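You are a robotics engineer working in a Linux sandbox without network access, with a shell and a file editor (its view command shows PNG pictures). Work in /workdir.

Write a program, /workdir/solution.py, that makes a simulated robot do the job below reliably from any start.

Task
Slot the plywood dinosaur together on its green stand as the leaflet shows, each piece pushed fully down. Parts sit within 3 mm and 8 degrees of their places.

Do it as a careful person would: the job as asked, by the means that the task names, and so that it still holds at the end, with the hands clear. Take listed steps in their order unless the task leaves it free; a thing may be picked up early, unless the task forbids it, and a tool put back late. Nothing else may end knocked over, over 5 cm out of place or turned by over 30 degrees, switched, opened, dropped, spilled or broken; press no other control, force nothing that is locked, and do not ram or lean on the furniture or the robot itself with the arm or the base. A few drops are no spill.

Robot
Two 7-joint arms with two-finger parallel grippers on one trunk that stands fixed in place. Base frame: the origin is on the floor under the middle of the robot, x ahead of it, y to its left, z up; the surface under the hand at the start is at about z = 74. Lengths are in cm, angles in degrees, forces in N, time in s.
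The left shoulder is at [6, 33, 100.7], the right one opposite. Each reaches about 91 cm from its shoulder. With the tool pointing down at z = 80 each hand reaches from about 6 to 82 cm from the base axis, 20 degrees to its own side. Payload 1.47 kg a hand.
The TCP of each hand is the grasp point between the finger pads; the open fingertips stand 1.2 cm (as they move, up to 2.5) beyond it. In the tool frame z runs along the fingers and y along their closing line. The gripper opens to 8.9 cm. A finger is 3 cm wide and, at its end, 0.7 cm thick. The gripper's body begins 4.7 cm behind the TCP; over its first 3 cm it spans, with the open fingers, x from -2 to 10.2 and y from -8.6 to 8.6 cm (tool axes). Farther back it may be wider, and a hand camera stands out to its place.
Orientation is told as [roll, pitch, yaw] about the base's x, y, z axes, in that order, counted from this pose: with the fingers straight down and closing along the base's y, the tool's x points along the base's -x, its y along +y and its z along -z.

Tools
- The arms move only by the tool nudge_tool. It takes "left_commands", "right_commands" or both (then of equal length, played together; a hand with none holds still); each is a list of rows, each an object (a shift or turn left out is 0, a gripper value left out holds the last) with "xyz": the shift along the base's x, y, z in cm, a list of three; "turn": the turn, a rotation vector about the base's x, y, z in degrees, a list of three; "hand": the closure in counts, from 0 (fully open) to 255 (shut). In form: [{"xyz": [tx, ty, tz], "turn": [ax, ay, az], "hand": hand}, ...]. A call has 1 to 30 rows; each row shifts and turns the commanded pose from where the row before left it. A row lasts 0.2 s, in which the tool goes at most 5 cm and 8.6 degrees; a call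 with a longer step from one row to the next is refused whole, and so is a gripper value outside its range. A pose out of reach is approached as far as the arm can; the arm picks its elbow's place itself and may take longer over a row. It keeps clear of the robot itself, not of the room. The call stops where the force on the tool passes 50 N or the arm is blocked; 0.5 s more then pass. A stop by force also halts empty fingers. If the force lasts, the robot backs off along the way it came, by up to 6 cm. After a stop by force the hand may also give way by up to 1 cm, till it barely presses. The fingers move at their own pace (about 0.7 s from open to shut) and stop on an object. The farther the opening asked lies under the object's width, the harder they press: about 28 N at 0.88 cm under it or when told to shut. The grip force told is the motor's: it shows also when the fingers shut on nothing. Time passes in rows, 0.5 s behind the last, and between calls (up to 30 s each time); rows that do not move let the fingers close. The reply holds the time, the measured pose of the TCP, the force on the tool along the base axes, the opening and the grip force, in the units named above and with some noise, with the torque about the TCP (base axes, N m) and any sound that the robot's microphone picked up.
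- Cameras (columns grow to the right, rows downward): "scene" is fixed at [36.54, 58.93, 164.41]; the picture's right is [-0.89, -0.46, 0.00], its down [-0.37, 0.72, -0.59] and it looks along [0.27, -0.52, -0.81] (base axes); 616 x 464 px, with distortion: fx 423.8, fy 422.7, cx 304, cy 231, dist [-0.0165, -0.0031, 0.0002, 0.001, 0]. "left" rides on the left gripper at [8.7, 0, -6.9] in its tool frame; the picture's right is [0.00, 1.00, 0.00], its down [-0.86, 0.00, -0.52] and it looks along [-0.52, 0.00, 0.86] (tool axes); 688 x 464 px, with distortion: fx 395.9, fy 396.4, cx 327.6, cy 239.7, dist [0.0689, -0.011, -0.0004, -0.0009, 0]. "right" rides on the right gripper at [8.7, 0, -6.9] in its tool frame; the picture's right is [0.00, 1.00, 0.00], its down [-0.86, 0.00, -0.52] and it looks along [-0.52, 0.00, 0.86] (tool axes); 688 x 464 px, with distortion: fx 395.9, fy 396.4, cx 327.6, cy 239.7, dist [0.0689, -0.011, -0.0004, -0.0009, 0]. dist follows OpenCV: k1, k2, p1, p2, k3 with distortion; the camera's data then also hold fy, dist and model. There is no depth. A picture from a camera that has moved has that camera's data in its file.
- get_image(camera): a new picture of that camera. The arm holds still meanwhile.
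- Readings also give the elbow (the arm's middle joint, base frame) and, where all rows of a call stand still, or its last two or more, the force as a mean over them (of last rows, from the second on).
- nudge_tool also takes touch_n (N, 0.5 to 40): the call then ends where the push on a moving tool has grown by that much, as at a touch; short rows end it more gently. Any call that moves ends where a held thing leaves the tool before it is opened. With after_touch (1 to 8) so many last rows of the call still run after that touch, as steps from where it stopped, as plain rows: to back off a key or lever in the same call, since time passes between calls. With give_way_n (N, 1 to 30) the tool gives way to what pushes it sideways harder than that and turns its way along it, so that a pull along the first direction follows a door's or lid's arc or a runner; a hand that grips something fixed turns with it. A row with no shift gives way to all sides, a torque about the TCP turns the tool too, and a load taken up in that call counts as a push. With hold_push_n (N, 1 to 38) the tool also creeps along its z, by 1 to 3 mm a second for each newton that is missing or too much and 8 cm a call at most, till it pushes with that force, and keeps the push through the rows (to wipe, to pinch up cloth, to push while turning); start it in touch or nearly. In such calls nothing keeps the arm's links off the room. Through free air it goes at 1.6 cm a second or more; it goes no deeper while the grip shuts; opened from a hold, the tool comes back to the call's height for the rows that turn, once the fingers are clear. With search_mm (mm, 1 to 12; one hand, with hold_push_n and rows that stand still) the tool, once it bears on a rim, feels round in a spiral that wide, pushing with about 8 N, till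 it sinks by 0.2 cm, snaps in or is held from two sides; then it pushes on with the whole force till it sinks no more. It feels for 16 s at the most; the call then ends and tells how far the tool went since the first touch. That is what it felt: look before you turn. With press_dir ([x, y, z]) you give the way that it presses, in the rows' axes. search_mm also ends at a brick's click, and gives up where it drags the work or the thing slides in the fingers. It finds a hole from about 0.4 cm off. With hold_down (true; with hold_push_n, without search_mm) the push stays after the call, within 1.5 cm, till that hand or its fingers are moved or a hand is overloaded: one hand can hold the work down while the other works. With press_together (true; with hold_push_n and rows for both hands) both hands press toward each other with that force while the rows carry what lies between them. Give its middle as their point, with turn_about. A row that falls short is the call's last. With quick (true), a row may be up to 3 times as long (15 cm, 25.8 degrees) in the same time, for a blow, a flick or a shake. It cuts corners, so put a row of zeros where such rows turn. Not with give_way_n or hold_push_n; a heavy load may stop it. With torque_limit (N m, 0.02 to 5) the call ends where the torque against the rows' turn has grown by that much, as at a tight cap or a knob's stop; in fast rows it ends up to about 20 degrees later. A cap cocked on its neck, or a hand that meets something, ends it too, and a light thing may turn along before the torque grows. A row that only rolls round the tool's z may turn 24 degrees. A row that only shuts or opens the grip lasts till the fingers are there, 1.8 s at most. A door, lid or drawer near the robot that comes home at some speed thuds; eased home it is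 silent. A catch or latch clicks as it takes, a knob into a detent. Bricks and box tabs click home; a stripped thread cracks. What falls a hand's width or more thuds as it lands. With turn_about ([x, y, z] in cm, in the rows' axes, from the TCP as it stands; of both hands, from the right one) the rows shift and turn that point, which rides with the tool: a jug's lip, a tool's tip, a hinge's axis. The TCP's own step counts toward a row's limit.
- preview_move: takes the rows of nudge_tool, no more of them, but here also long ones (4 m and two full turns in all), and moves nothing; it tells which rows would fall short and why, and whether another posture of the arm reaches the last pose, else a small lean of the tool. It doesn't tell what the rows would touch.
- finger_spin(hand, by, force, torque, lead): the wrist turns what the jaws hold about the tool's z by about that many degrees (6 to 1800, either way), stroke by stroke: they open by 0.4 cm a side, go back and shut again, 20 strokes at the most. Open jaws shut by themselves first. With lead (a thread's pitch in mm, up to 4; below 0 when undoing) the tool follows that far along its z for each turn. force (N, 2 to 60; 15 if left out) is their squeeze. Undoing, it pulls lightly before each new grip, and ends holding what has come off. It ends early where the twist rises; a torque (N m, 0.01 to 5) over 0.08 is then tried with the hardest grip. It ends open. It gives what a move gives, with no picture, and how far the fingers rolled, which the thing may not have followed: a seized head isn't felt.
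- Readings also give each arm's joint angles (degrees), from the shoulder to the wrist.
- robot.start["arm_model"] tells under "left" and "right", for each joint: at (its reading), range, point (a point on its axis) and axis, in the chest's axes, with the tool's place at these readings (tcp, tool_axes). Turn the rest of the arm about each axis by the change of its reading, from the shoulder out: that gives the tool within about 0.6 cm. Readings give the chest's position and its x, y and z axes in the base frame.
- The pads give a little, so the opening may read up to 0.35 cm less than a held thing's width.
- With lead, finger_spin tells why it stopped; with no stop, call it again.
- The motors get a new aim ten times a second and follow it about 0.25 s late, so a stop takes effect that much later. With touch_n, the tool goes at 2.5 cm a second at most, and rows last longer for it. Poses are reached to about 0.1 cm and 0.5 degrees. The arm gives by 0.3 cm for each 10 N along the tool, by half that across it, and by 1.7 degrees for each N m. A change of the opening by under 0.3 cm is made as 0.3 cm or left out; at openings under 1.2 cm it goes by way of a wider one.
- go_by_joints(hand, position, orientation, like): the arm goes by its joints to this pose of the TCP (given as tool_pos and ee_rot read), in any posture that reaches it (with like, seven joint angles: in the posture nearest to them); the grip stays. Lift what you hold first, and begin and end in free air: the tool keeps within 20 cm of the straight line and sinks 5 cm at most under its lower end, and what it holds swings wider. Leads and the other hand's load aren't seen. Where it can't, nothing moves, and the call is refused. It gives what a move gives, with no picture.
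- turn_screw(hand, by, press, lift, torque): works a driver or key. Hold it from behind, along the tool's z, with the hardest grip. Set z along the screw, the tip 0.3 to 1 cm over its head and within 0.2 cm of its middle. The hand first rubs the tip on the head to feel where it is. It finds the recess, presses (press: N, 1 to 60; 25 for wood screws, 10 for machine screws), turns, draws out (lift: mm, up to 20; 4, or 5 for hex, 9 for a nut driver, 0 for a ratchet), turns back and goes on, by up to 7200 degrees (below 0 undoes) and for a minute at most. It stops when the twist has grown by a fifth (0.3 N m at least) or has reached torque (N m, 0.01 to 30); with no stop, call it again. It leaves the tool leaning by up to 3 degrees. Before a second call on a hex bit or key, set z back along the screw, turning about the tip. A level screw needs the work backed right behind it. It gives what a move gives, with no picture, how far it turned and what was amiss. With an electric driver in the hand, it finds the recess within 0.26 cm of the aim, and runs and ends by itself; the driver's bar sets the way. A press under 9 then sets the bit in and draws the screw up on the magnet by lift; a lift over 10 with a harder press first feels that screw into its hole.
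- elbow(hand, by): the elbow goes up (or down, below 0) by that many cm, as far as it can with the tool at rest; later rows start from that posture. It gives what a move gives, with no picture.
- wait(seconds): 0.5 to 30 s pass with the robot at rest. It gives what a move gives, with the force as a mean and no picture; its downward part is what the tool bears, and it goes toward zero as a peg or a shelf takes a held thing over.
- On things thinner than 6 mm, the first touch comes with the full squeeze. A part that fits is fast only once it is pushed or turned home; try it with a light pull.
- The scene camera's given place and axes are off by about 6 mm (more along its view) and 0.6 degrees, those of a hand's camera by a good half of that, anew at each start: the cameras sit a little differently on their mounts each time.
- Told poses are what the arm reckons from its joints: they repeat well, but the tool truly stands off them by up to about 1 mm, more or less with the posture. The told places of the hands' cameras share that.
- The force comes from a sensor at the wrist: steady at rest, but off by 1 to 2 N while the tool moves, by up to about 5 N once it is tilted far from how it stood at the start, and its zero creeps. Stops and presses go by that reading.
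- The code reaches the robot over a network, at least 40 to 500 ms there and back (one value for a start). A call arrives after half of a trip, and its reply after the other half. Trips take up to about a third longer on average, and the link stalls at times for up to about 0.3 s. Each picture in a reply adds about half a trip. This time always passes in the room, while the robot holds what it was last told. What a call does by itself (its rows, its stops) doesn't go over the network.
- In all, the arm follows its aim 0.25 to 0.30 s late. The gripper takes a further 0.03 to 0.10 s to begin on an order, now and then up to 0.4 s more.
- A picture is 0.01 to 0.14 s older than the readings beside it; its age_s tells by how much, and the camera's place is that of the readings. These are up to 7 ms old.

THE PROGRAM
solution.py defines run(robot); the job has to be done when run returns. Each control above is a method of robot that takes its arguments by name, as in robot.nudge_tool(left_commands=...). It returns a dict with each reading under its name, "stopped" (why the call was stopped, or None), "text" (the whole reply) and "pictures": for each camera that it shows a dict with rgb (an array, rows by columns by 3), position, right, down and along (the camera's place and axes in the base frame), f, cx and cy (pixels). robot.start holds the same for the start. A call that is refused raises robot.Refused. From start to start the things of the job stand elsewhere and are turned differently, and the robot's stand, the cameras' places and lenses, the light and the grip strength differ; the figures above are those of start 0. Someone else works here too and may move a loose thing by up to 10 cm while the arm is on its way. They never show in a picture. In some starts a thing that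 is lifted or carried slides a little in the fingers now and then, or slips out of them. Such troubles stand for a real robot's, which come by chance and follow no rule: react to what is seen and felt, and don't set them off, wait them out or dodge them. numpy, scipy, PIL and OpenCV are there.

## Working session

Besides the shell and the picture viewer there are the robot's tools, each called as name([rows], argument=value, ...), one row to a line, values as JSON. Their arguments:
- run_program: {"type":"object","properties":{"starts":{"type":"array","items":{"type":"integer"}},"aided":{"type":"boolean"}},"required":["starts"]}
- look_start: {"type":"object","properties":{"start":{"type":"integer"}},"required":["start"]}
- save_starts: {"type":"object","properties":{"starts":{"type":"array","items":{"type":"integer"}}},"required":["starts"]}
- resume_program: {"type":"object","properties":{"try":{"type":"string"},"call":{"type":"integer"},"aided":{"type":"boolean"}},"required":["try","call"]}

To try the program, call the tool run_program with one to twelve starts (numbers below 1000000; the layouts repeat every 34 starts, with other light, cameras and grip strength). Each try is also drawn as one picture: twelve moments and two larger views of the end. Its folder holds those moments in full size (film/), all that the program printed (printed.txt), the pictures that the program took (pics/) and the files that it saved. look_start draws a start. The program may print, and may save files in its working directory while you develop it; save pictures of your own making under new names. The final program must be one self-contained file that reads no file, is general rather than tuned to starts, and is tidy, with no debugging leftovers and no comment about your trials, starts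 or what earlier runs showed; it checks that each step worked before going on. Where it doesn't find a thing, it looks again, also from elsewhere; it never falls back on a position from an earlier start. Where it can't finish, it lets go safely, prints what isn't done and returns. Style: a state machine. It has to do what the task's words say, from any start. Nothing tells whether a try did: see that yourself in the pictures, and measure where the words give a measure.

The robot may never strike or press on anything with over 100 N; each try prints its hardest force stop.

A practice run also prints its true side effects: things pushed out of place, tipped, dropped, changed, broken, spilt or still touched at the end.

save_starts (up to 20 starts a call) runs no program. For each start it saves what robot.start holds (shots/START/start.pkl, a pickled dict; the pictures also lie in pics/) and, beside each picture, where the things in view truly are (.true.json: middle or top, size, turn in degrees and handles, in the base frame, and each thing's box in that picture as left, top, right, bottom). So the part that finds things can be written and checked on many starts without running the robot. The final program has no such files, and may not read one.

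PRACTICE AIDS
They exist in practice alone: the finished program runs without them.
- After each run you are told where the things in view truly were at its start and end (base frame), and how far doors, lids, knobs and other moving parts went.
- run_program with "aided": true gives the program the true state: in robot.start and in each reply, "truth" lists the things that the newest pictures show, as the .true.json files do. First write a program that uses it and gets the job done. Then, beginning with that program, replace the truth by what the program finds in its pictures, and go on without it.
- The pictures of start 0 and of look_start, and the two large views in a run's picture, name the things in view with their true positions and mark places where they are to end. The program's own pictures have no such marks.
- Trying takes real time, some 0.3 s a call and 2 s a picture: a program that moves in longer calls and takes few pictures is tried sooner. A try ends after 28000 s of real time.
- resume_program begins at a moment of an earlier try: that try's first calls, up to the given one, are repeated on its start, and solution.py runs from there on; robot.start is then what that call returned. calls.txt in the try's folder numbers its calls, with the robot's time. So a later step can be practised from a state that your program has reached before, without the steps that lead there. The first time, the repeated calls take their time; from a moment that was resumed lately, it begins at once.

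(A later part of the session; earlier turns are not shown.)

```bash
cd /workdir; awk '/SLIDE horns/{f=1} f' runs/050_start517/log.txt | head -70; ls runs/050_start517; sed -n 200,400p src/70_job.py
```

```text
    SLIDE horns -6.2 0.2 -0.06
      push entry [-0.03  4.72  0.07  0.03  0.25 -0.17] F [-0.54 -0.2  -0.48] M [-0.11 -0.    0.12]
      push 5 [ 0.    1.74 -0.05  0.03  0.25  0.23] F [-0.52  1.8  -0.78] M [-0.1  -0.01  0.16]
      push 5 [ 0.02  1.74 -0.02 -0.07  0.31  0.03] F [-1.03  1.8  -0.75] M [-0.1  -0.01  0.12]
      push 11 [ 0.07  1.56 -0.26 -0.35  0.1   0.63] F [-1.14  2.41 -1.13] M [-0.27 -0.05  0.12]
      push 11 [ 0.18  1.49 -0.35 -0.34  0.    1.03] F [-1.61  3.1  -0.59] M [-0.3  -0.04  0.11]
    INSERT horns [ 0.18  1.49 -0.35 -0.34  0.    1.03] shorts [1.73 1.74 1.54 1.46] NOTE
[637 1061s] check_depth
    refit ['638_left', '639_right'] stand 0.82 [-0.17 -0.07  0.11  0.04 -0.32 -0.51] ('cam', ([ 0.04,  0.15, -0.03,  0.12,  0.  ,  0.03]))
    refit_piece ['638_left', '639_right'] [(0.67), (0.9)] [ 0.34 -0.32  0.04 -0.37 -0.01  3.95]
    refit_piece ['638_left', '639_right'] [(0.68), (0.88)] [ 0.01 -0.01  0.04 -0.35 -0.02  0.47]
    refit_piece ['638_left', '639_right'] [(0.68), (0.88)] [ 0.01  0.09  0.02 -0.17 -0.03  0.09]
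    NOTE in_hand search 0.53 vs [(0.68), (0.88)]
    NOTE depth horns [1.49 5.5 ] agree 0.72 err 0.18
    refit ['638_left', '639_right'] stand 0.91 [ 0.2   0.03  0.22  0.37 -1.65 -0.06] ('cam', ([ 0.01,  0.06,  0.07,  0.  ,  0.02, -0.03]))
      held [(0.62), (0.88)] [-0.01 -0.09  0.03 -0.27  0.01 -0.08]
[639 1061s] insert
      push entry [ 0.04  1.85  0.09  0.04  0.18 -0.15] F [-0.78 -1.58 -0.56] M [-0.02  0.01  0.12]
      push 5 [ 0.15  1.31 -0.01 -0.25  0.28  0.46] F [-0.96  1.83 -0.82] M [-0.11 -0.    0.18]
      push 5 [ 0.13  1.27  0.02 -0.34  0.34  0.86] F [-0.7   1.53 -1.  ] M [-0.1  -0.01  0.23]
      push 11 [ 0.2   1.18 -0.1  -0.25 -0.02  0.25] F [-1.11  2.22 -0.24] M [-0.21 -0.01  0.12]
      push back [ 0.19  1.62 -0.09 -0.15 -0.09  0.25] F [-0.78 -0.34  1.66] M [-0.14 -0.02  0.14]
      push 8 [ 0.27  1.23 -0.09 -0.25 -0.02  0.35] F [-0.85  1.9   0.3 ] M [-0.2  -0.01  0.18]
      push 8 [ 0.25  1.2  -0.09 -0.35  0.06  0.25] F [-0.26  2.71 -0.16] M [-0.25 -0.01  0.12]
      push back [ 0.19  1.6  -0.04 -0.16  0.02 -0.05] F [-0.48  0.2   0.14] M [-0.14 -0.    0.18]
      push 8 [ 0.02  1.27 -0.06 -0.05  0.33  0.66] F [-0.46  1.71 -0.13] M [-0.21 -0.    0.2 ]
      push 8 [-0.04  1.22 -0.08  0.04  0.26  0.36] F [ 0.06  2.41 -0.15] M [-0.24  0.02  0.25]
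      push back [-0.07  1.68  0.04  0.13  0.2   0.15] F [-0.58 -0.58 -0.58] M [-0.13 -0.    0.12]
      push 8 [ 0.04  1.29  0.11  0.04 -0.03  0.05] F [-1.    1.52 -0.61] M [-0.09  0.02  0.16]
      push 8 [ 0.03  1.23  0.09 -0.25  0.18  0.26] F [-1.01  2.84 -0.98] M [-0.12  0.02  0.16]
      push back [-0.1   1.57  0.21  0.23 -0.26 -0.46] F [-1.06 -0.08 -0.43] M [-0.12 -0.    0.17]
      push 8 [ 0.15  1.17 -0.08 -0.63  0.26  0.56] F [-1.04  2.3   0.36] M [-0.21 -0.01  0.14]
      push 8 [ 0.16  1.12 -0.08 -0.62  0.36  0.77] F [-1.18  2.91 -0.1 ] M [-0.22 -0.    0.18]
    INSERT horns [ 0.16  1.12 -0.08 -0.62  0.36  0.77] shorts [1.3  1.25 1.17 1.22 1.19 1.25 1.21 1.29 1.22 1.15 1.09] NOTE
[663 1100s] check_depth
    refit ['664_left', '665_right'] stand 0.59 [-0.42  0.02  0.11  0.03 -0.23  0.53] ('cam', ([ 0.03,  0.13, -0.12,  0.1 ,  0.04,  0.07]))
    refit_piece ['664_left', '665_right'] [(0.59), (0.86)] [ 0.01  0.16  0.02 -0.11 -0.1  -0.45]
    refit_piece ['664_left', '665_right'] [(0.62), (0.86)] [ 0.01  0.06  0.01 -0.09 -0.07 -0.05]
    refit_piece ['664_left', '665_right'] [(0.59), (0.86)] [ 0.    0.02  0.   -0.05 -0.05  0.01]
    NOTE in_hand search 0.57 vs [(0.59), (0.86)]
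    NOTE depth horns [1.11 1.87] agree 0.82 err 0.22
    refit ['664_left', '665_right'] stand 0.9 [ 0.47  0.01  0.3   0.24 -2.13 -0.08] ('cam', ([-0.01,  0.09,  0.03,  0.03,  0.06,  0.04]))
      held [(0.68), (0.86)] [-0.02 -0.06  0.04 -0.24 -0.05 -0.03]
[666 1104s] draw_back
   !!! TILTED 667 {'name': 'front legs piece', 'centre': [71.4, 30.5, 83.8], 'size': [0.6, 9.4, 14.7], 'yaw': -105.0, 'tilt': 9, 'foot_top_z': [76.5, 91.1]}
[667 1106s] align
    refit ['671_left', '672_right'] stand 0.2 [-0.09 -0.   -0.01 -0.02 -0.07  0.16] ('cam', ([-0.02,  0.06, -0.07,  0.  , -0.05,  0.03]))
    refit_piece ['671_left', '672_right'] [(0.78), (0.74)] [ 0.07  0.17 -0.07  0.74 -0.2   0.68]
    refit_piece ['671_left', '672_right'] [(0.88), (0.77)] [ 0.03  0.18 -0.04  0.33  0.09  1.27]
    refit_piece ['671_left', '672_right'] [(0.85), (0.77)] [ 0.    0.01 -0.01  0.12  0.06  0.01]
    refit ['671_left', '672_right'] stand 0.24 [ 0.02 -0.02  0.05 -0.22 -0.45  0.  ] ('cam', ([-0.09,  0.03,  0.02, -0.01, -0.05, -0.03]))
      held [(0.88), (0.78)] [ 0.   -0.04 -0.05  0.73  0.01  0.12]
  TROUBLE the stand is no longer where it was
      arms [(([ 72.84,  40.07,  98.26, 172.61, -22.82,  24.66]), [-4.3, 29.1, -5.6, 79.6, 13.2, 57.6, -29.7], 0.61), (([  60.09,   24.37,  107.39, -114.2 ,  -49.3 ,  -87.74]), [26.1, 41.5, 39.5, 87.2, 37.5, -27.3, -56.6], 8.85)]
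[672 1111s] withdraw
[673 1115s] examine
    refit_piece ['676_left', '677_right'] [(0.88), (0.88)] [-0.02 -0.05 -0.01  0.16  0.03  0.14]
    refit_piece ['676_left', '677_right'] [(0.88), (0.88)] [-0.   -0.   -0.    0.05  0.03 -0.01]
    refit_piece ['676_left', '677_right'] [(0.88), (0.88)] [-0.   -0.   -0.    0.02  0.02  0.  ]
[677 1117s] survey
   !!! TILTED 678 {'name': 'front legs piece', 'centre': [69.8, 24.0, 76.9], 'size': [0.6, 9.4, 14.7], 'yaw': 71.0, 'tilt': 90, 'foot_top_z': [76.6, 77.2]}
   !!! TILTED 678 {'name': 'hind legs piece', 'centre': [66.1, 10.6, 77.2], 'size': [0.6, 11.6, 14.8], 'yaw': 75.0, 'tilt': 103, 'foot_top_z': [75.2, 79.2]}
   !!! TILTED 679 {'name': 'dinosaur backbone', 'centre': [54.2, 40.5, 103.1], 'size': [41.5, 0.6, 8.1], 'yaw': -87.0, 'tilt': 20, 'foot_top_z': [97.9, 108.3]}
   !!! TILTED 679 {'name': 'hind legs piece', 'centre': [65.8, 9.8, 77.0], 'size': [0.6, 11.6, 14.8], 'yaw': 75.0, 'tilt': 112, 'foot_top_z': [74.0, 80.1]}
   !!! TILTED 679 {'name': 'dinosaur rib', 'centre': [53.7, 49.7, 103.4], 'size': [0.6, 8.0, 9.6], 'yaw': -87.0, 'tilt': 20, 'foot_top_z': [97.6, 109.3]}
   !!! TILTED 679 {'name': 'dinosaur rib', 'centre': [54.2, 44.1, 103.8], 'size': [0.6, 10.0, 10.9], 'yaw': -87.0, 'tilt': 20, 'foot_top_z': [96.9, 110.6]}
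   !!! TILTED 679 {'name': 'dinosaur rib', 'centre': [54.4, 41.3, 103.7], 'size': [0.6, 11.4, 11.8], 'yaw': 93.0, 'tilt': 20, 'foot_top_z': [96.2, 111.2]}
   !!! TILTED 679 {'name': 'dinosaur rib', 'centre': [54.6, 38.5, 103.5], 'size': [0.6, 10.8, 11.3], 'yaw': -87.0, 'tilt': 20, 'foot_top_z': [96.4, 110.7]}
   !!! TILTED 679 {'name': 'dinosaur rib', 'centre': [54.8, 35.7, 103.6], 'size': [0.6, 9.4, 10.4], 'yaw': -87.0, 'tilt': 20, 'foot_top_z': [97.1, 110.1]}
   !!! TILTED 679 {'name': 'dinosaur rib', 'centre': [54.8, 30.1, 102.4], 'size': [0.6, 7.0, 8.7], 'yaw': -87.0, 'tilt': 20, 'foot_top_z': [97.1, 107.6]}
calls.txt
film
film.png
log.txt
ov_051_left.jpg
ov_059_left.jpg
ov_064_left.jpg
ov_065_right.jpg
ov_071_left.jpg
ov_072_right.jpg
ov_079_left.jpg
ov_080_right.jpg
ov_087_left.jpg
ov_088_right.jpg
ov_095_left.jpg
ov_1016_left.jpg
ov_1019_left.jpg
ov_1020_right.jpg
ov_103_left.jpg
ov_1074_left.jpg
ov_1079_left.jpg
ov_1080_right.jpg
ov_1085_left.jpg
ov_1086_right.jpg
ov_108_left.jpg
ov_109_right.jpg
ov_115_left.jpg
ov_116_right.jpg
ov_123_left.jpg
ov_132_left.jpg
ov_136_left.jpg
ov_137_right.jpg
ov_146_left.jpg
ov_147_right.jpg
ov_155_left.jpg
ov_156_right.jpg
ov_161_left.jpg
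ov_169_left.jpg
ov_173_left.jpg
ov_174_right.jpg
ov_181_left.jpg
ov_182_right.jpg
ov_187_left.jpg
ov_188_right.jpg
ov_193_left.jpg
ov_202_left.jpg
ov_206_left.jpg
ov_207_right.jpg
ov_212_left.jpg
ov_213_right.jpg
ov_219_left.jpg
ov_230_left.jpg
ov_234_left.jpg
ov_235_right.jpg
ov_242_left.jpg
ov_243_right.jpg
ov_259_left.jpg
ov_260_right.jpg
ov_266_left.jpg
ov_267_right.jpg
ov_286_left.jpg
ov_287_right.jpg
ov_290_left.jpg
ov_291_right.jpg
ov_296_left.jpg
ov_304_left.jpg
ov_308_left.jpg
ov_309_right.jpg
ov_315_left.jpg
ov_316_right.jpg
ov_328_left.jpg
ov_329_right.jpg
ov_335_right.jpg
ov_344_right.jpg
ov_350_right.jpg
ov_351_left.jpg
ov_356_right.jpg
ov_357_left.jpg
ov_364_left.jpg
ov_373_left.jpg
ov_378_left.jpg
ov_379_right.jpg
ov_386_left.jpg
ov_387_right.jpg
ov_393_left.jpg
ov_401_left.jpg
ov_405_left.jpg
ov_406_right.jpg
ov_411_left.jpg
ov_412_right.jpg
ov_418_left.jpg
ov_427_left.jpg
ov_431_left.jpg
ov_432_right.jpg
ov_437_left.jpg
ov_438_right.jpg
ov_444_right.jpg
ov_540_left.jpg
ov_547_left.jpg
ov_552_right.jpg
ov_553_left.jpg
ov_556_right.jpg
ov_557_left.jpg
ov_565_right.jpg
ov_571_right.jpg
ov_572_left.jpg
ov_580_right.jpg
ov_581_left.jpg
ov_588_left.jpg
ov_596_left.jpg
ov_601_left.jpg
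ov_602_right.jpg
ov_610_left.jpg
ov_611_right.jpg
ov_617_left.jpg
ov_625_left.jpg
ov_629_left.jpg
ov_630_right.jpg
ov_638_left.jpg
ov_639_right.jpg
ov_664_left.jpg
ov_665_right.jpg
ov_671_left.jpg
ov_672_right.jpg
ov_676_left.jpg
ov_677_right.jpg
ov_732_left.jpg
ov_735_left.jpg
ov_736_right.jpg
ov_787_left.jpg
ov_790_left.jpg
ov_791_right.jpg
ov_845_left.jpg
ov_848_left.jpg
ov_849_right.jpg
ov_903_left.jpg
ov_906_left.jpg
ov_907_right.jpg
ov_958_left.jpg
ov_961_left.jpg
ov_962_right.jpg
ov_leaflet.jpg
pics
printed.txt
solution.py
state_0072_inhand.pkl
state_0147_inhand.pkl
state_0531_gather.pkl
state_0547_hand_over.pkl
state_0639_inhand.pkl
state_0665_inhand.pkl
state_1176_lost.pkl
state_1233_lost.pkl
        if not arm.move(pose(way_out) @ arm.T, touch_n=8):
            arm.move(target, touch_n=3)
            arm.let_go(grip.opening)
            raise Trouble(f"the {piece.name} is caught")
        return self.examine

    def drag(self):
        """Slides a loose piece that no hand can take up to where one can."""
        piece = self.scene.loose()[0]
        found = self.reach_for(piece, Planner(self.scene, self.arms, piece).drags(self.tried))
        if not found:
            raise Trouble(f"no hand can get at the {piece.name}")
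        arm, press, by = found
        self.grips += 1
        outward = piece.T[:3, 2] * np.sign(press.T[2, 3])
        arm.move(piece.T @ press.T, pose(-1.5 * outward) @ piece.T @ press.T, step=0.25, touch_n=3)
        arm.rise(-0.2)
        arm.move(pose(by) @ arm.T, step=0.5, touch_n=10)
        arm.move(pose(outward) @ arm.T, pose(outward) @ arm.T @ shift(z=-STANDOFF), step=1)
        piece.attach(piece.holder, pose(by) @ piece.T, AT_REST)
        piece.lose()
        return self.survey

    def hand_over(self):
        scene, piece = self.scene, self.load()
        giver, taker = piece.holder, piece.holder.other
        planner, held = self.planner_for(giver)
        grip = planner.second_grip(giver, taker)
        if not grip:
            raise Trouble(f"the {piece.name} offers no grip to the other hand")
        taker.set_opening(FULL_OPENING)
        for T in planner.meetings(giver, taker, grip)[:24:3]:
            self.rest(taker)
            if self.swing(giver, T @ held.T) and self.swing(taker, T @ grip.T @ shift(z=-12)):
                if taker.can_follow([T @ grip.T]):
                    break
        else:
            raise Trouble("the hands cannot meet")
        for standoff in (STANDOFF, 0):
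            piece.attach(giver, piece.link.T, LOOSE)
            if scene.refit_piece(self.look_with_both(taker), piece) < AGREES:
                raise Trouble(f"the {piece.name} is not seen in the hand")
            taker.set_opening(grip.opening + 0.6)
            target = piece.T @ grip.T @ shift(z=-standoff)
            if not taker.move(target @ shift(z=1 - STANDOFF), target, touch_n=5):
                raise Trouble(f"the {taker.side} hand ran into the {piece.name}")
            taker.settle(target, (0, 0, 0))
        self.take(taker, piece, piece.T, grip)
        giver.let_go(min(giver.opening + 1, FULL_OPENING))
        giver.advance(-2 * STANDOFF, step=1.5)
        self.rest(giver)
        return self.choose

    # States that put a piece in its seat

    def carry(self):
        _, _, arm, _, holder, _ = self.plan
        self.rest(arm.other)
        self.travel(arm, shift(z=self.stroke() + HOVER) @ self.aim())
        if self.scene.refit([arm.look()], holder) < AGREES:
            raise Trouble(f"the {holder.name} is no longer where it was")
        return self.align

    def align(self):
        _, piece, arm, _, holder, _ = self.plan
        self.come_down(arm, shift(z=self.stroke() + HOVER) @ self.aim())
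        self.post_watcher(arm.other, apply(piece.T, (0, 1, 0)), piece.T[:3, 2])
        views = self.look_with_both(arm)
        self.scene.refit(views, holder)
        self.scene.find_in_hand(views, piece)
        if self.scene.refit(views, holder, held=piece) < AGREES:
            raise Trouble(f"the {holder.name} is no longer where it was")
        if self.scene.agreement(views, piece) < AGREES:
            raise Trouble(f"the {piece.name} is not seen in the hand")
        return self.insert

    def insert(self):
        """Pushes the piece home. Where it bears on the mouth of a slot, it is lifted and tried a little to each side."""
        _, piece, arm, _, holder, _ = self.plan
        target = self.aim()
        entry, home = shift(z=min(self.stroke(), self.off_seat()[2]) + 0.5) @ target, target[2, 3] + HOME
        arm.move(entry, step=1)
        arm.settle(entry, apply(piece.link.T, (0, 1, 0)))
        short = arm.push_down(home, 5)
        steps = SIDESTEPS[::-1] if short > DEEP_SLOT else SIDESTEPS
        if 0 < short < MOUTHS:
            arm.move(shift(z=short + HOME + 0.2) @ target)
            short = arm.push_down(home, 11)
        for step in steps * (self.jams % 3):
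            if step.any() and ENGAGED < short < MOUTHS:
                arm.rise(0.6)
                arm.move(pose(holder.link.T[:3, :3] @ step) @ shift(z=short + HOME + 0.6) @ target)
                short = arm.push_down(home, 8)
        return self.release if -1 < short <= 0 else self.check_depth

    def check_depth(self):
        """The hand has stopped off its aim, and the piece may have slid or turned in the fingers. A wedged piece would
        lift the backbone with it, so one that is seen deep in its slot is let go, and one on its slot is straightened."""
        _, piece, arm, _, holder, seat = self.plan
        views = self.look_with_both(arm)
        self.scene.refit(views, holder)
        self.scene.find_in_hand(views, piece)
        self.jams += 1
        if min(self.scene.refit(views, holder, held=piece), self.scene.agreement(views, piece)) > AGREES:
            if piece.offset(holder.link.T @ seat) < HOME + ENGAGED:
                return self.release
            *aside, above = self.off_seat()
            if math.hypot(*aside) < 1.5 and 0 < above < self.stroke() and gap(arm.T, self.aim())[1] < 25:
                if self.jams % 3 == 1:
                    return self.insert
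                arm.move(shift(z=above + 0.3) @ self.aim(), touch_n=8)
        return self.draw_back

    def draw_back(self):
        """Lifts the piece for a new try. After three tries it is put aside, and both hands look everything over."""
        self.plan.arm.rise(max(0.5, self.stroke() + HOVER - self.off_seat()[2]), step=1)
        if self.jams % 3:
            return self.align
        if self.jams > 3:
            raise Trouble(f"the {self.plan.piece.name} did not go in")
        self.views = []
        return self.choose

    def release(self):
        _, piece, arm, _, holder, seat = self.plan
        scene = self.scene
        arm.let_go(RELEASE_OPENING)
        piece.attach(holder, seat, IN_PLACE if holder is scene.stand else IN_GROOVE)
        arm.rise(piece.bite + 3, step=1)
        views = self.look_with_both(arm)
        scene.refit(views, holder)
        if scene.forget_missing(views, [piece]):
            raise Trouble(f"the {piece.name} is not seen in its seat")
        if len(scene.unmounted()) < self.fewest_unmounted:
            self.fewest_unmounted -= 1
            self.setbacks, self.grips, self.tried = 0, 0, []
        return self.choose

    # States that end the job

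    def inspect(self):
        scene = self.scene
        views = self.look_around(apply(scene.stand.T, (0, 0, 10)))
        if scene.refit(views, scene.stand) < AGREES:
            raise Trouble("the stand is no longer where it was")
        if scene.forget_missing(views, scene.pieces):
            raise Trouble("not every piece is seen in its place")
        return self.set_down

    def set_down(self):
        """Lays what a hand still holds on the clearest spot between the bases, and takes both hands away."""
        piece = self.load()
        if piece:
            arm = piece.holder
            planner, grip = self.planner_for(arm)
            self.rest(arm.other)
            targets = (pose(spot, self.resting(arm)[:3, :3]) for spot in planner.clear_spots())
            if self.setbacks <= MOST_SETBACKS + 1:
                self.travel(arm, next((T for T in targets if arm.reaches(T) and planner.route(arm, T, T, grip)), arm.T))
            arm.rise(TABLE_Z - arm.T[2, 3], touch_n=3)
            arm.let_go(min(arm.opening + 1.5, FULL_OPENING))
            piece.lose()
        for arm in self.arms:
            self.rest(arm)
        return self.report

    def report(self):
        undone = ", ".join(piece.name for piece in self.scene.unmounted())
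        print(f"Not mounted: {undone}." if undone else "All pieces are mounted.")

    # Helpers

    def load(self):
        return next((piece for piece in self.scene.pieces if piece.holder in self.arms), None)

    def planner_for(self, arm):
        """A planner for the arm's ways, and the grip that it has on its load, if any."""
        load = self.load() if arm.holding else None
        return Planner(self.scene, self.arms, load), load and Grip(0, inverse(load.link.T))

    def aim(self):
        """The tool's pose at which the held piece is in its seat."""
        _, piece, _, _, holder, seat = self.plan
        return holder.link.T @ seat @ inverse(piece.link.T)

    def off_seat(self):
        """From the seat to the held piece, as a shift of its middle."""
        _, piece, _, _, holder, seat = self.plan
        return piece.middle - apply(holder.link.T @ seat, piece.shape.middle)

    def stroke(self):
        return self.scene.stroke(self.plan.piece, self.plan.holder)

    def reach_for(self, piece, options):
        """Brings a hand before a loose piece, by the first option that the joints allow. Returns that option, if any."""
        for arm in self.arms:
            self.rest(arm)
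        for arm, grip, way in itertools.islice(options, 30):
            if arm.has_posture_for(piece.T @ grip.T):
                self.tried.append(piece.T @ grip.T)
                self.travel(arm, piece.T @ grip.T @ shift(z=-STANDOFF))
```

```bash
cd /workdir; cat src/00_head.py; cat src/40_arm.py; cat dev/slide3.py; wc -l src/*
```

```text
"""Slots the plywood dinosaur together on its green stand."""

import contextlib
import copy
import itertools
import math
from collections import namedtuple

import cv2
import numpy as np
from scipy.spatial.transform import Rotation, Slerp




# ---------------------------------------------------------------- the arms

DOWN = turn("y", 180)
TIP = 2.5
FULL_OPENING = 8.9
WRIST_BEHIND, WRIST_ASIDE, LONGEST_STRETCH = 24.7, 7.6, 63.3
ROW_CM, ROW_DEGREES, ROWS_A_CALL = 4.0, 8.0, 30
FINEST_SHIFT, FINEST_TURN = 0.1, 0.5

# The hand: fingers as seen along the tool's x (from the pad's lower edge), the rest as seen along its y.
ALONG_X = pose(rot=[[0, 0, 1], [1, 0, 0], [0, 1, 0]])
FINGER = [Shape([[(0, 0), (0.72, 0), (0.72, -4), (0, -4)]], -1.6, 1.6, None),
          Shape([[(0.7, -1.3), (1.45, -1.3), (1.45, -4), (0.7, -4)]], -0.9, 0.9, None),
          Shape([[(0, -3.9), (1.7, -3.9), (3.5, -5.7), (4.4, -8), (4.4, -10), (0, -10)]], -1.9, 1.9, None, 0.5)]
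PALM = [Shape([[(-2, -4.7), (2, -4.7), (4.5, -9), (4.5, -28), (-6.5, -28), (-6.5, -11), (-2, -7.7)]], -5, 5, None, 0.6),
        Shape([[(7, -7.5), (10.2, -5.6), (12, -8.7), (4, -17), (4, -12)]], -2, 2, None, 0.6)]
# The wrist as seen along its axis, with x up the forearm.
WRIST = Shape([arc((0, 0), (4.3, 4.3), 90, 270, 7) + [(16, -4.3), (16, 4.3)]], -9.3, 9.3, None, 1.0)


def tip_length(opening):
    """How far the fingertips stand beyond the TCP."""
    return TIP - 5.5 + math.sqrt(5.5 ** 2 - (opening / 2 - 0.85) ** 2)


def finger_bodies(T, opening):
    return [Body(shape, Link(T @ turn("z", side) @ shift(0, opening / 2, tip_length(opening)) @ ALONG_X))
            for side in (0, 180) for shape in FINGER]


def hand_bodies(T, opening):
    return finger_bodies(T, opening) + [Body(shape, Link(T @ UPRIGHT)) for shape in PALM]


def clamped(T):
    """A piece's pose in the tool's frame once the pads have pressed it flat between them."""
    normal = np.array([0, math.copysign(1, T[1, 2]), 0])
    across = T[:3, 0] * (1, 0, 1) / math.hypot(T[0, 0], T[2, 0])
    return pose(T[:3, 3] * (1, 0, 1), np.column_stack([across, np.cross(normal, across), normal]))


def pointing_down(T):
    """The nearest tool pose with the fingers straight down."""
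    level = T @ DOWN
    return shift(*T[:3, 3]) @ turn("z", bearing((level[0, 0] + level[1, 1], level[1, 0] - level[0, 1]))) @ DOWN


def camera_pose(picture):
    u, _, vt = np.linalg.svd(np.array([picture["right"], picture["down"], picture["along"]]).T)
    return pose(picture["position"], u @ vt)


def colour_cast(rgb):
    """The colour that the camera gives to grey, from the table and the other pale things."""
    pixels = np.asarray(rgb, float)[::4, ::4].reshape(-1, 3) + 1
    cast = np.ones(3)
    for most in (0.3, 0.15):
        even = pixels / cast
        pale = pixels[(even.min(1) > (1 - most) * even.max(1)) & (even.max(1) > np.percentile(even.max(1), 25))]
        if len(pale) > 200:
            cast = np.median(pale / pale.mean(1, keepdims=True), 0)
    return cast


class Trouble(Exception):
    """A step did not go as it should."""


class Arm:
    """One arm with its gripper and camera."""

    def __init__(self, robot, side):
        self.robot, self.side = robot, side
        self.sign = 1 if side == "left" else -1
        start = robot.start
        chest = pose(start["chest position"], np.array(start["chest axes"]).T)
        self.shoulder = apply(chest, start["arm_model"][side]["point"][0])
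        self.link = Link(np.eye(4))
        self.other, self.holding = None, False
        self._read(start)
        picture = start["pictures"][side]
        self.white = colour_cast(picture["rgb"])
        self.mounts = [inverse(self.T) @ camera_pose(picture)]
        self.mount = self.mounts[0]
        self.mount_error = Link(np.eye(4), (0.25,) * 6)

    @property
    def T(self):
        return self.link.T

    def _read(self, reply):
        def value(name):
            return reply[f"{self.side}_{name}"]
        attitude = Rotation.from_euler("xyz", value("ee_rot"), degrees=True).as_matrix()
        self.link.reset(pose(value("tool_pos"), attitude) @ DOWN, (0,) * 6)
        self.opening, self.joints = value("grip_width"), value("joint angles")

    def _call(self, tool, **arguments):
        """Runs one of the robot's moves and checks that neither hand has lost its piece; False if it was stopped."""
        reply = tool(**arguments)
        self._read(reply)
        for arm in (self, self.other):
            has_left = all(words in str(reply["stopped"]) for words in (f"{arm.side} hand", "left the tool"))
            if arm.holding and (has_left or reply[f"{arm.side}_grip_width"] < PLY / 2):
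                arm.holding = False
                arm._read(reply)
                raise Trouble(f"the piece slipped out of the {arm.side} hand")
        return not reply["stopped"]

    # Seeing

    def look(self):
        picture = self.robot.get_image(camera=self.side)["pictures"][self.side]
        camera = camera_pose(picture)
        self.mounts.append(inverse(self.T) @ camera)
        mounts = np.array(self.mounts)
        self.mount = pose(mounts[:, :3, 3].mean(0), Rotation.from_matrix(mounts[:, :3, :3]).mean().as_matrix())
        self.link.reset(camera @ inverse(self.mount), (0,) * 6)
        return View(picture, (Link(camera, (0.06,) * 6), self.mount_error), self.white,
                    finger_bodies(self.T, self.opening))

    def sighting(self, point, distance, heading, tilt):
        """The tool pose at which the camera looks at the point. Tilt leans the tool away from the camera's side."""
        T = turn("z", heading) @ turn("y", tilt) @ DOWN
        return shift(*(point - apply(T @ self.mount, (0, 0, distance)))) @ T

    # Reaching

    def stretch(self, T):
        """From the shoulder to the wrist (cm), and how far the last joint is off its middle (degrees)."""
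        to_wrist = (0, 0, -WRIST_BEHIND) - apply(inverse(T), self.shoulder)
        return math.hypot(math.hypot(*to_wrist[:2]) - WRIST_ASIDE, to_wrist[2]), bearing(to_wrist)

    def reaches(self, T, spare=0):
        length, roll = self.stretch(T)
        return 25 < length < LONGEST_STRETCH - spare and abs(roll) < 145

    def strain(self, T):
        length, roll = max(self.stretch(T), self.stretch(shift(z=6) @ T))
        return (max(0, length - 56) / 6) ** 2 + max(0, length - 61.5) ** 2 + (roll / 120) ** 2

    def is_wound_up(self):
        return max(abs(angle) for angle in self.joints[0:5:2]) > 120 or abs(self.joints[6]) > 165

    def wrist(self, T):
        """The body of the wrist, with the tool at T."""
        joint = T @ turn("z", self.stretch(T)[1]) @ shift(-WRIST_ASIDE, 0, -WRIST_BEHIND) @ UPRIGHT
        return Body(WRIST, Link(joint @ turn("z", bearing(apply(inverse(joint), self.shoulder + (0, 0, 40))))))

    def bodies(self, T, opening):
        return hand_bodies(T, opening) + [self.wrist(T)]

    def outline(self, T):
        """Points along the middle of the hand, its camera and the forearm, with the tool at T."""
        hand = apply(T, [(0, 0, 0), (0, 0, -8), (9, 0, -8), (0, 0, -16), (0, 0, -WRIST_BEHIND)])
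        return np.vstack([hand, np.linspace(hand[-1], self.shoulder + (0, 0, 29), 8)])

    def room(self, T):
        """How far this arm's middle line, with the tool at T, is from that of the other arm."""
        return np.linalg.norm(self.outline(T)[:, None] - self.other.outline(self.other.T), axis=-1).min()

    def way(self, start, target):
        """Poses on the straight way between two poses, turning the way round that the last joint allows."""
        def heading(T):
            about = bearing(apply(T, (0, 0, -WRIST_BEHIND)) - self.shoulder) + 180 + self.stretch(T)[1]
            return about + wrap(bearing(-pointing_down(T)[:, 0]) - about)
        first, last = heading(start), heading(target)
        lean, end = (turn("z", -first) @ start)[:3, :3], (turn("z", -last) @ target)[:3, :3]
        swing = rot_vector(end @ lean.T)
        count = 2 + int(max(gap(start, target)[0] / 2, abs(last - first) / 5, np.linalg.norm(swing) / 0.1))
        return [shift(*(start[:3, 3] + t * (target - start)[:3, 3])) @ turn("z", first + t * (last - first))
                @ pose(rot=rot_matrix(t * swing) @ lean) for t in np.linspace(0, 1, count)]

    # Moving

    def nudge(self, rows, **options):
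        return self._call(self.robot.nudge_tool, **{f"{self.side}_commands": rows}, **options)

    def _rows(self, poses, step, step_degrees):
        poses = [self.T, *poses]
        gaps = np.array([gap(a, b) for a, b in zip(poses, poses[1:])]) / (step, step_degrees)
        marks = np.append(0, np.cumsum(gaps.max(1) + 1e-6))
        stops = np.linspace(0, marks[-1], math.ceil(marks[-1]) + 1)
        places = np.stack([np.interp(stops, marks, [T[axis, 3] for T in poses]) for axis in range(3)], 1)
        attitudes = Slerp(marks, Rotation.from_matrix([T[:3, :3] for T in poses]))(stops)
        turns = (attitudes[1:] * attitudes[:-1].inv()).as_rotvec(degrees=True)
        return [{"xyz": xyz.tolist(), "turn": by.tolist()} for xyz, by in zip(np.diff(places, axis=0), turns)]

    def _preview(self, rows):
        return self.robot.preview_move(**{f"{self.side}_commands": rows[:ROWS_A_CALL]})["text"]

    def can_follow(self, poses):
        return "fall short" not in self._preview(self._rows(poses, 2 * ROW_CM, 2 * ROW_DEGREES))

    def has_posture_for(self, T):
        return "no clear posture" not in self._preview(self._rows([T], 2 * ROW_CM, 2 * ROW_DEGREES))

    def move(self, *poses, step=ROW_CM, **options):
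        """Goes through the poses; False where a call was stopped."""
        rows = self._rows(poses, step, ROW_DEGREES)
        return all(self.nudge(rows[i:i + ROWS_A_CALL], **options) for i in range(0, len(rows), ROWS_A_CALL))

    def move_by_joints(self, T):
        """Goes to the pose, with the elbow up and no joint wound up if there is a way; False where there is none."""
        length, roll = self.stretch(T)
        easy = np.array([-self.sign * bearing(apply(T, (0, 0, -WRIST_BEHIND)) - self.shoulder), 2 * length - 90, 0,
                         215 - 2.4 * length, 0, 70, self.sign * roll])
        attitude = Rotation.from_matrix((T @ DOWN)[:3, :3]).as_euler("xyz", degrees=True)
        for like in np.linspace(easy, self.joints, 3):
            with contextlib.suppress(self.robot.Refused):
                return self._call(self.robot.go_by_joints, hand=self.side, position=T[:3, 3].tolist(),
                                  orientation=attitude.tolist(), like=like.tolist())
        return False

    def settle(self, target, point):
        """Takes out what is left of the error in the pose, most exactly for a point of the tool's frame."""
        for turning in (True, True, False, False, False):
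            by = np.degrees(rot_vector(target[:3, :3] @ self.T[:3, :3].T))
            by *= turning * (np.abs(by) > 0.6 * FINEST_TURN)
            off = (target - self.T)[:3, 3] if by.any() else apply(target, point) - apply(self.T, point)
            off *= np.abs(off) > np.array([0.55, 0.55, 1.5]) * FINEST_SHIFT
            if by.any() or off.any():
                self.nudge([{"xyz": np.clip(off, -1, 1).tolist(), "turn": np.clip(by, -3, 3).tolist()}])

    def rise(self, by, **options):
        return self.move(shift(z=by) @ self.T, **options)

    def advance(self, by, **options):
        return self.move(self.T @ shift(z=by), **options)

    def push_down(self, height, force):
        """Pushes down past that height, for as long as the tool sinks. Tells how far above the height it stays."""
        before = math.inf
        while height < self.T[2, 3] < before - 0.3:
            before = self.T[2, 3]
            self.rise(height - 1.25 - before, step=0.3, touch_n=force)
        return self.T[2, 3] - height

    # Gripping

    def set_opening(self, opening):
        if abs(opening - self.opening) > 0.2:
            self.nudge([{"hand": round(float(np.interp(opening, (0, 0.4, 1.6, FULL_OPENING), (255, 240, 209, 0))))}])

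    def grasp(self, width):
        """Shuts the fingers; False unless they stop on something of about that width."""
        self.set_opening(0)
        self.holding = abs(self.opening - width) < 0.4 * width
        return self.holding

    def holds_faces(self):
        return self.opening < 1.4 * PLY

    def let_go(self, opening):
        self.holding = False
        self.set_opening(opening)
import random
RND=random.Random(); DONE=set(); BIAS={}
_ins2=Job.insert
def insert(j):
    p=j.plan.piece
    if p not in DONE and j.plan.holder is j.scene.stand:
        DONE.add(p); u=RND.random(); sg=lambda:RND.choice((-1,1))
        if u<.6:
            a=sg()*RND.uniform(2,8)*(.4 if p.name=='backbone' else 1); dx=RND.uniform(-.3,.3); dz=RND.uniform(-.5,.1)
            down=p.holder.T[:3,:3].T@(0,0,-dz)
            p.attach(p.holder,pose(down)@shift(dx,0,2)@turn('y',a)@shift(z=-2)@p.link.T,IN_HAND); LOG('    SLIDE',p.name,round(a,1),round(dx,2),round(dz,2))
        else:
            e=sg()*RND.uniform(.14,.26); b=(0,0,e) if u<.8 else (e,0,0)
            BIAS[p]=(j.plan.holder.link.T@j.plan.seat)[:3,:3]@b; LOG('    BIAS',p.name,np.array(b))
    return _ins2(j)
insert.__name__='insert'
Job.insert=insert
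_aim=Job.aim
def aim(j): return pose(BIAS.get(j.plan.piece,(0,0,0)) if j.plan.holder is j.scene.stand else (0,0,0))@_aim(j)
Job.aim=aim
    13 src/00_head.py
   220 src/10_geometry.py
   198 src/20_parts.py
   173 src/30_vision.py
   258 src/40_arm.py
   290 src/50_scene.py
   173 src/55_search.py
    74 src/58_grips.py
   250 src/60_plan.py
   509 src/70_job.py
  2158 total
```

View /workdir/runs/050_start517/ov_665_right.jpg

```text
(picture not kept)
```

```bash
cd /workdir; sed -n 1,200p src/70_job.py
```

```text
# ---------------------------------------------------------------- the job

SURVEY_POINTS = ((60, -20), (45, -5), (42, 25), (60, 20), (80, 20), (60, 52))
MOST_SETBACKS, MOST_GRIPS = 8, 20
# A piece that stops between ENGAGED and MOUTHS short of home bears on the mouth of a slot. Beyond DEEP_SLOT, that is
# one of the backbone's, and steps along the backbone come first; below it, steps across the backbone do.
ENGAGED, DEEP_SLOT, MOUTHS = 0.7, 1.7, 2.45
SIDESTEPS = 0.17 * np.array([(0, 1, 0), (0, -1, 0), (1, 0, 0), (-1, 0, 0)])


class Job:
    """The state machine. Each state does one step, checks it, and returns the next state."""

    def __init__(self, robot):
        self.robot = robot
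        self.arms = left, right = Arm(robot, "left"), Arm(robot, "right")
        left.other, right.other = right, left
        self.scene = Scene()
        self.plan = None
        self.views, self.tried = [], []
        self.fewest_unmounted = len(self.scene.pieces)
        self.setbacks = self.grips = self.jams = 0

    def run(self):
        state = self.get_ready
        while state:
            try:
                state = state()
            except (Trouble, self.robot.Refused) as trouble:
                state = self.recover(trouble)

    def recover(self, trouble):
        print(f"Setback: {trouble}.")
        self.setbacks += 1
        self.views = []
        for piece in self.scene.pieces:
            if piece.holder in self.arms and not piece.holder.holding:
                piece.lose()
        if self.setbacks <= MOST_SETBACKS:
            return self.withdraw
        return self.set_down if self.setbacks <= MOST_SETBACKS + 2 else self.report

    # States that find things

    def get_ready(self):
        for arm in self.arms:
            arm.rise(max(0.5, self.resting(arm)[2, 3] - arm.T[2, 3]))
            self.rest(arm)
        return self.survey

    def withdraw(self):
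        for arm in self.arms:
            if not arm.holding and gap(arm.T, self.resting(arm))[0] > 2:
                arm.set_opening(min(max(arm.opening + 0.4, RELEASE_OPENING), FULL_OPENING))
                arm.advance(-STANDOFF, step=1.5)
        return self.examine if self.load() else self.survey

    def survey(self):
        scene, self.views = self.scene, []
        for x, y in SURVEY_POINTS:
            self.views += self.look_at(np.array([x, y, TABLE_Z]), 50, [(180, 25), (None, 60)])
        for base in scene.bases:
            if not base.found or scene.agreement(self.views, base) < 0.6:
                scene.find_base(self.views, base)
            if not base.found:
                raise Trouble(f"the {base.name} was not found")
        return self.take_stock

    def take_stock(self):
        """Looks closely at each base: for the cameras' mounts, the bases' places and the pieces on them."""
        scene = self.scene
        views = {base: self.look_around(apply(base.link.T, (0, 0, 4)))
                 for base in sorted(scene.bases, key=lambda base: -base.place[1])}
        wide, close = self.views, sum(views.values(), [])
        shots = scene.shots(wide, scene.bases) + [shot for base in views for shot in scene.shots(views[base], [base])]
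        self.views = wide + close
        cameras = [arm.mount_error for arm in self.arms] + [view.chain[0] for view in self.views]
        fit(shots, cameras + [base.link for base in scene.bases], (8, 5, 3))
        for base in scene.bases:
            base.put(*scene.try_around(views[base], base, base.place)[1], doubt=0.5)
        fit(shots, cameras + [base.link for base in scene.bases], (5, 3))
        scene.orient_stand(self.views)
        scene.find_leaflet(wide)
        for piece in sorted(scene.pieces, key=lambda piece: -piece.shape.radius):
            if not piece.link:
                scene.find_stored(close, piece)
        resting = scene.bodies(without=[self.load()])
        fit(scene.shots(self.views, resting), cameras + [body.link for body in resting], (3, 2))
        for arm in self.arms:
            arm.mount_error.reset(arm.mount_error.T, (0.08,) * 6)
        if not scene.backdrop:
            scene.note_backdrop(self.views)
        if self.load():
            self.views = []
        else:
            scene.forget_missing(self.views, scene.pieces)
        return self.choose

    def search(self):
        scene = self.scene
        piece = next(piece for piece in scene.pieces if not piece.holder)
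        _, T = Search(scene, self.views, piece).on_table(piece.last_seen)
        point = apply(T, piece.shape.middle)
        views = sorted(self.views + self.look_around(point), key=lambda view: view.distance(point))
        closer = Search(scene, views[:8], piece)
        score, T = best_of([closer.fitted(T, LOOSE), closer.on_table(point)])
        if score < FOUND:
            raise Trouble(f"the {piece.name} was not found")
        scene.note_found(piece, T)
        return self.choose

    def examine(self):
        """Lifts the held piece clear of what is below, and finds how it hangs in the fingers."""
        piece = self.load()
        arm = piece.holder
        for _ in range(3):
            planner, grip = self.planner_for(arm)
            self.follow(arm, planner.route(arm, arm.T, arm.T, grip) or [arm.T], step=2)
            views = [arm.look()]
            if arm.holds_faces() or self.scene.agreement(views, piece) < AGREES:
                self.post_watcher(arm.other, piece.middle, piece.T[:3, 2])
                views = self.look_with_both(arm)
            if self.scene.find_in_hand(views, piece) < 1.5:
                break
        return self.choose if self.views else self.survey

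    # States that decide

    def choose(self):
        scene = self.scene
        if self.grips > MOST_GRIPS:
            return self.set_down
        if self.load():
            return self.choose_seat
        if not self.views:
            return self.survey
        if any(not piece.holder for piece in scene.pieces):
            return self.search
        if scene.loose():
            return self.gather
        if not scene.unmounted():
            return self.inspect
        piece, *later = scene.unmounted()
        for other in later * (piece is scene.backbone):
            planner = Planner(scene, self.arms, other)
            self.plan = planner.is_under_backbone(other.T, margin=0.8) and planner.relay(planner.top_holds(), other.T)
            if self.plan:
                return self.pick
        planner = Planner(scene, self.arms, piece)
        self.plan = planner.easiest(planner.top_holds(), piece.T)
        if not self.plan:
            raise Trouble(f"no hand can fetch the {piece.name}")
        return self.pick

    def choose_seat(self):
        """A held piece goes onto the dinosaur, or else into a groove or the other hand for a new grip."""
        piece = self.load()
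        planner, grip = self.planner_for(piece.holder)
        holds = [(piece.holder, grip)]
        is_due = piece is self.scene.unmounted()[0] and self.jams < 3
        self.plan = planner.easiest(holds) if is_due else planner.relay(holds)
        return self.carry if self.plan else self.hand_over

    # States that take hold of a piece

    def pick(self):
        _, piece, arm, grip, _, _ = self.plan
        self.rest(arm.other)
        self.travel(arm, piece.T @ grip.T)
        arm.set_opening(grip.opening)
        views = [arm.look()]
        if self.scene.refit(views, piece.holder) < AGREES:
            raise Trouble(f"the {piece.name} is no longer where it was")
        target = upright(piece.T) @ grip.T
        self.come_down(arm, pose(self.scene.lean(views, piece)) @ target)
        arm.settle(target, (0, 0, 0))
        self.take(arm, piece, upright(piece.T), grip)
        if not arm.rise(2, touch_n=10):
            raise Trouble(f"the {piece.name} sticks in its groove")
        return self.carry

    def gather(self):
        """Takes up a piece that lies loose."""
        piece = self.scene.loose()[0]
        found = self.reach_for(piece, Planner(self.scene, self.arms, piece).rescues(self.tried))
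        if not found:
            return self.drag
        arm, grip, way_out = found
        lengthening = tip_length(grip.width) - tip_length(grip.opening)
        target = piece.T @ grip.T @ shift(z=lengthening)
        arm.settle(target @ shift(z=-STANDOFF), (0, 0, STANDOFF))
        arm.move(target @ shift(z=0.6 * (grip.width > PLY)), step=0.25, touch_n=3)
        if (inverse(arm.T) @ target)[2, 3] > 0.4:
            raise Trouble(f"the fingers met something beside the {piece.name}")
        if lengthening > 0.3:
            arm.advance(0.15 - lengthening)
        self.take(arm, piece, piece.T, grip)
        if not arm.move(pose(way_out) @ arm.T, touch_n=8):
```

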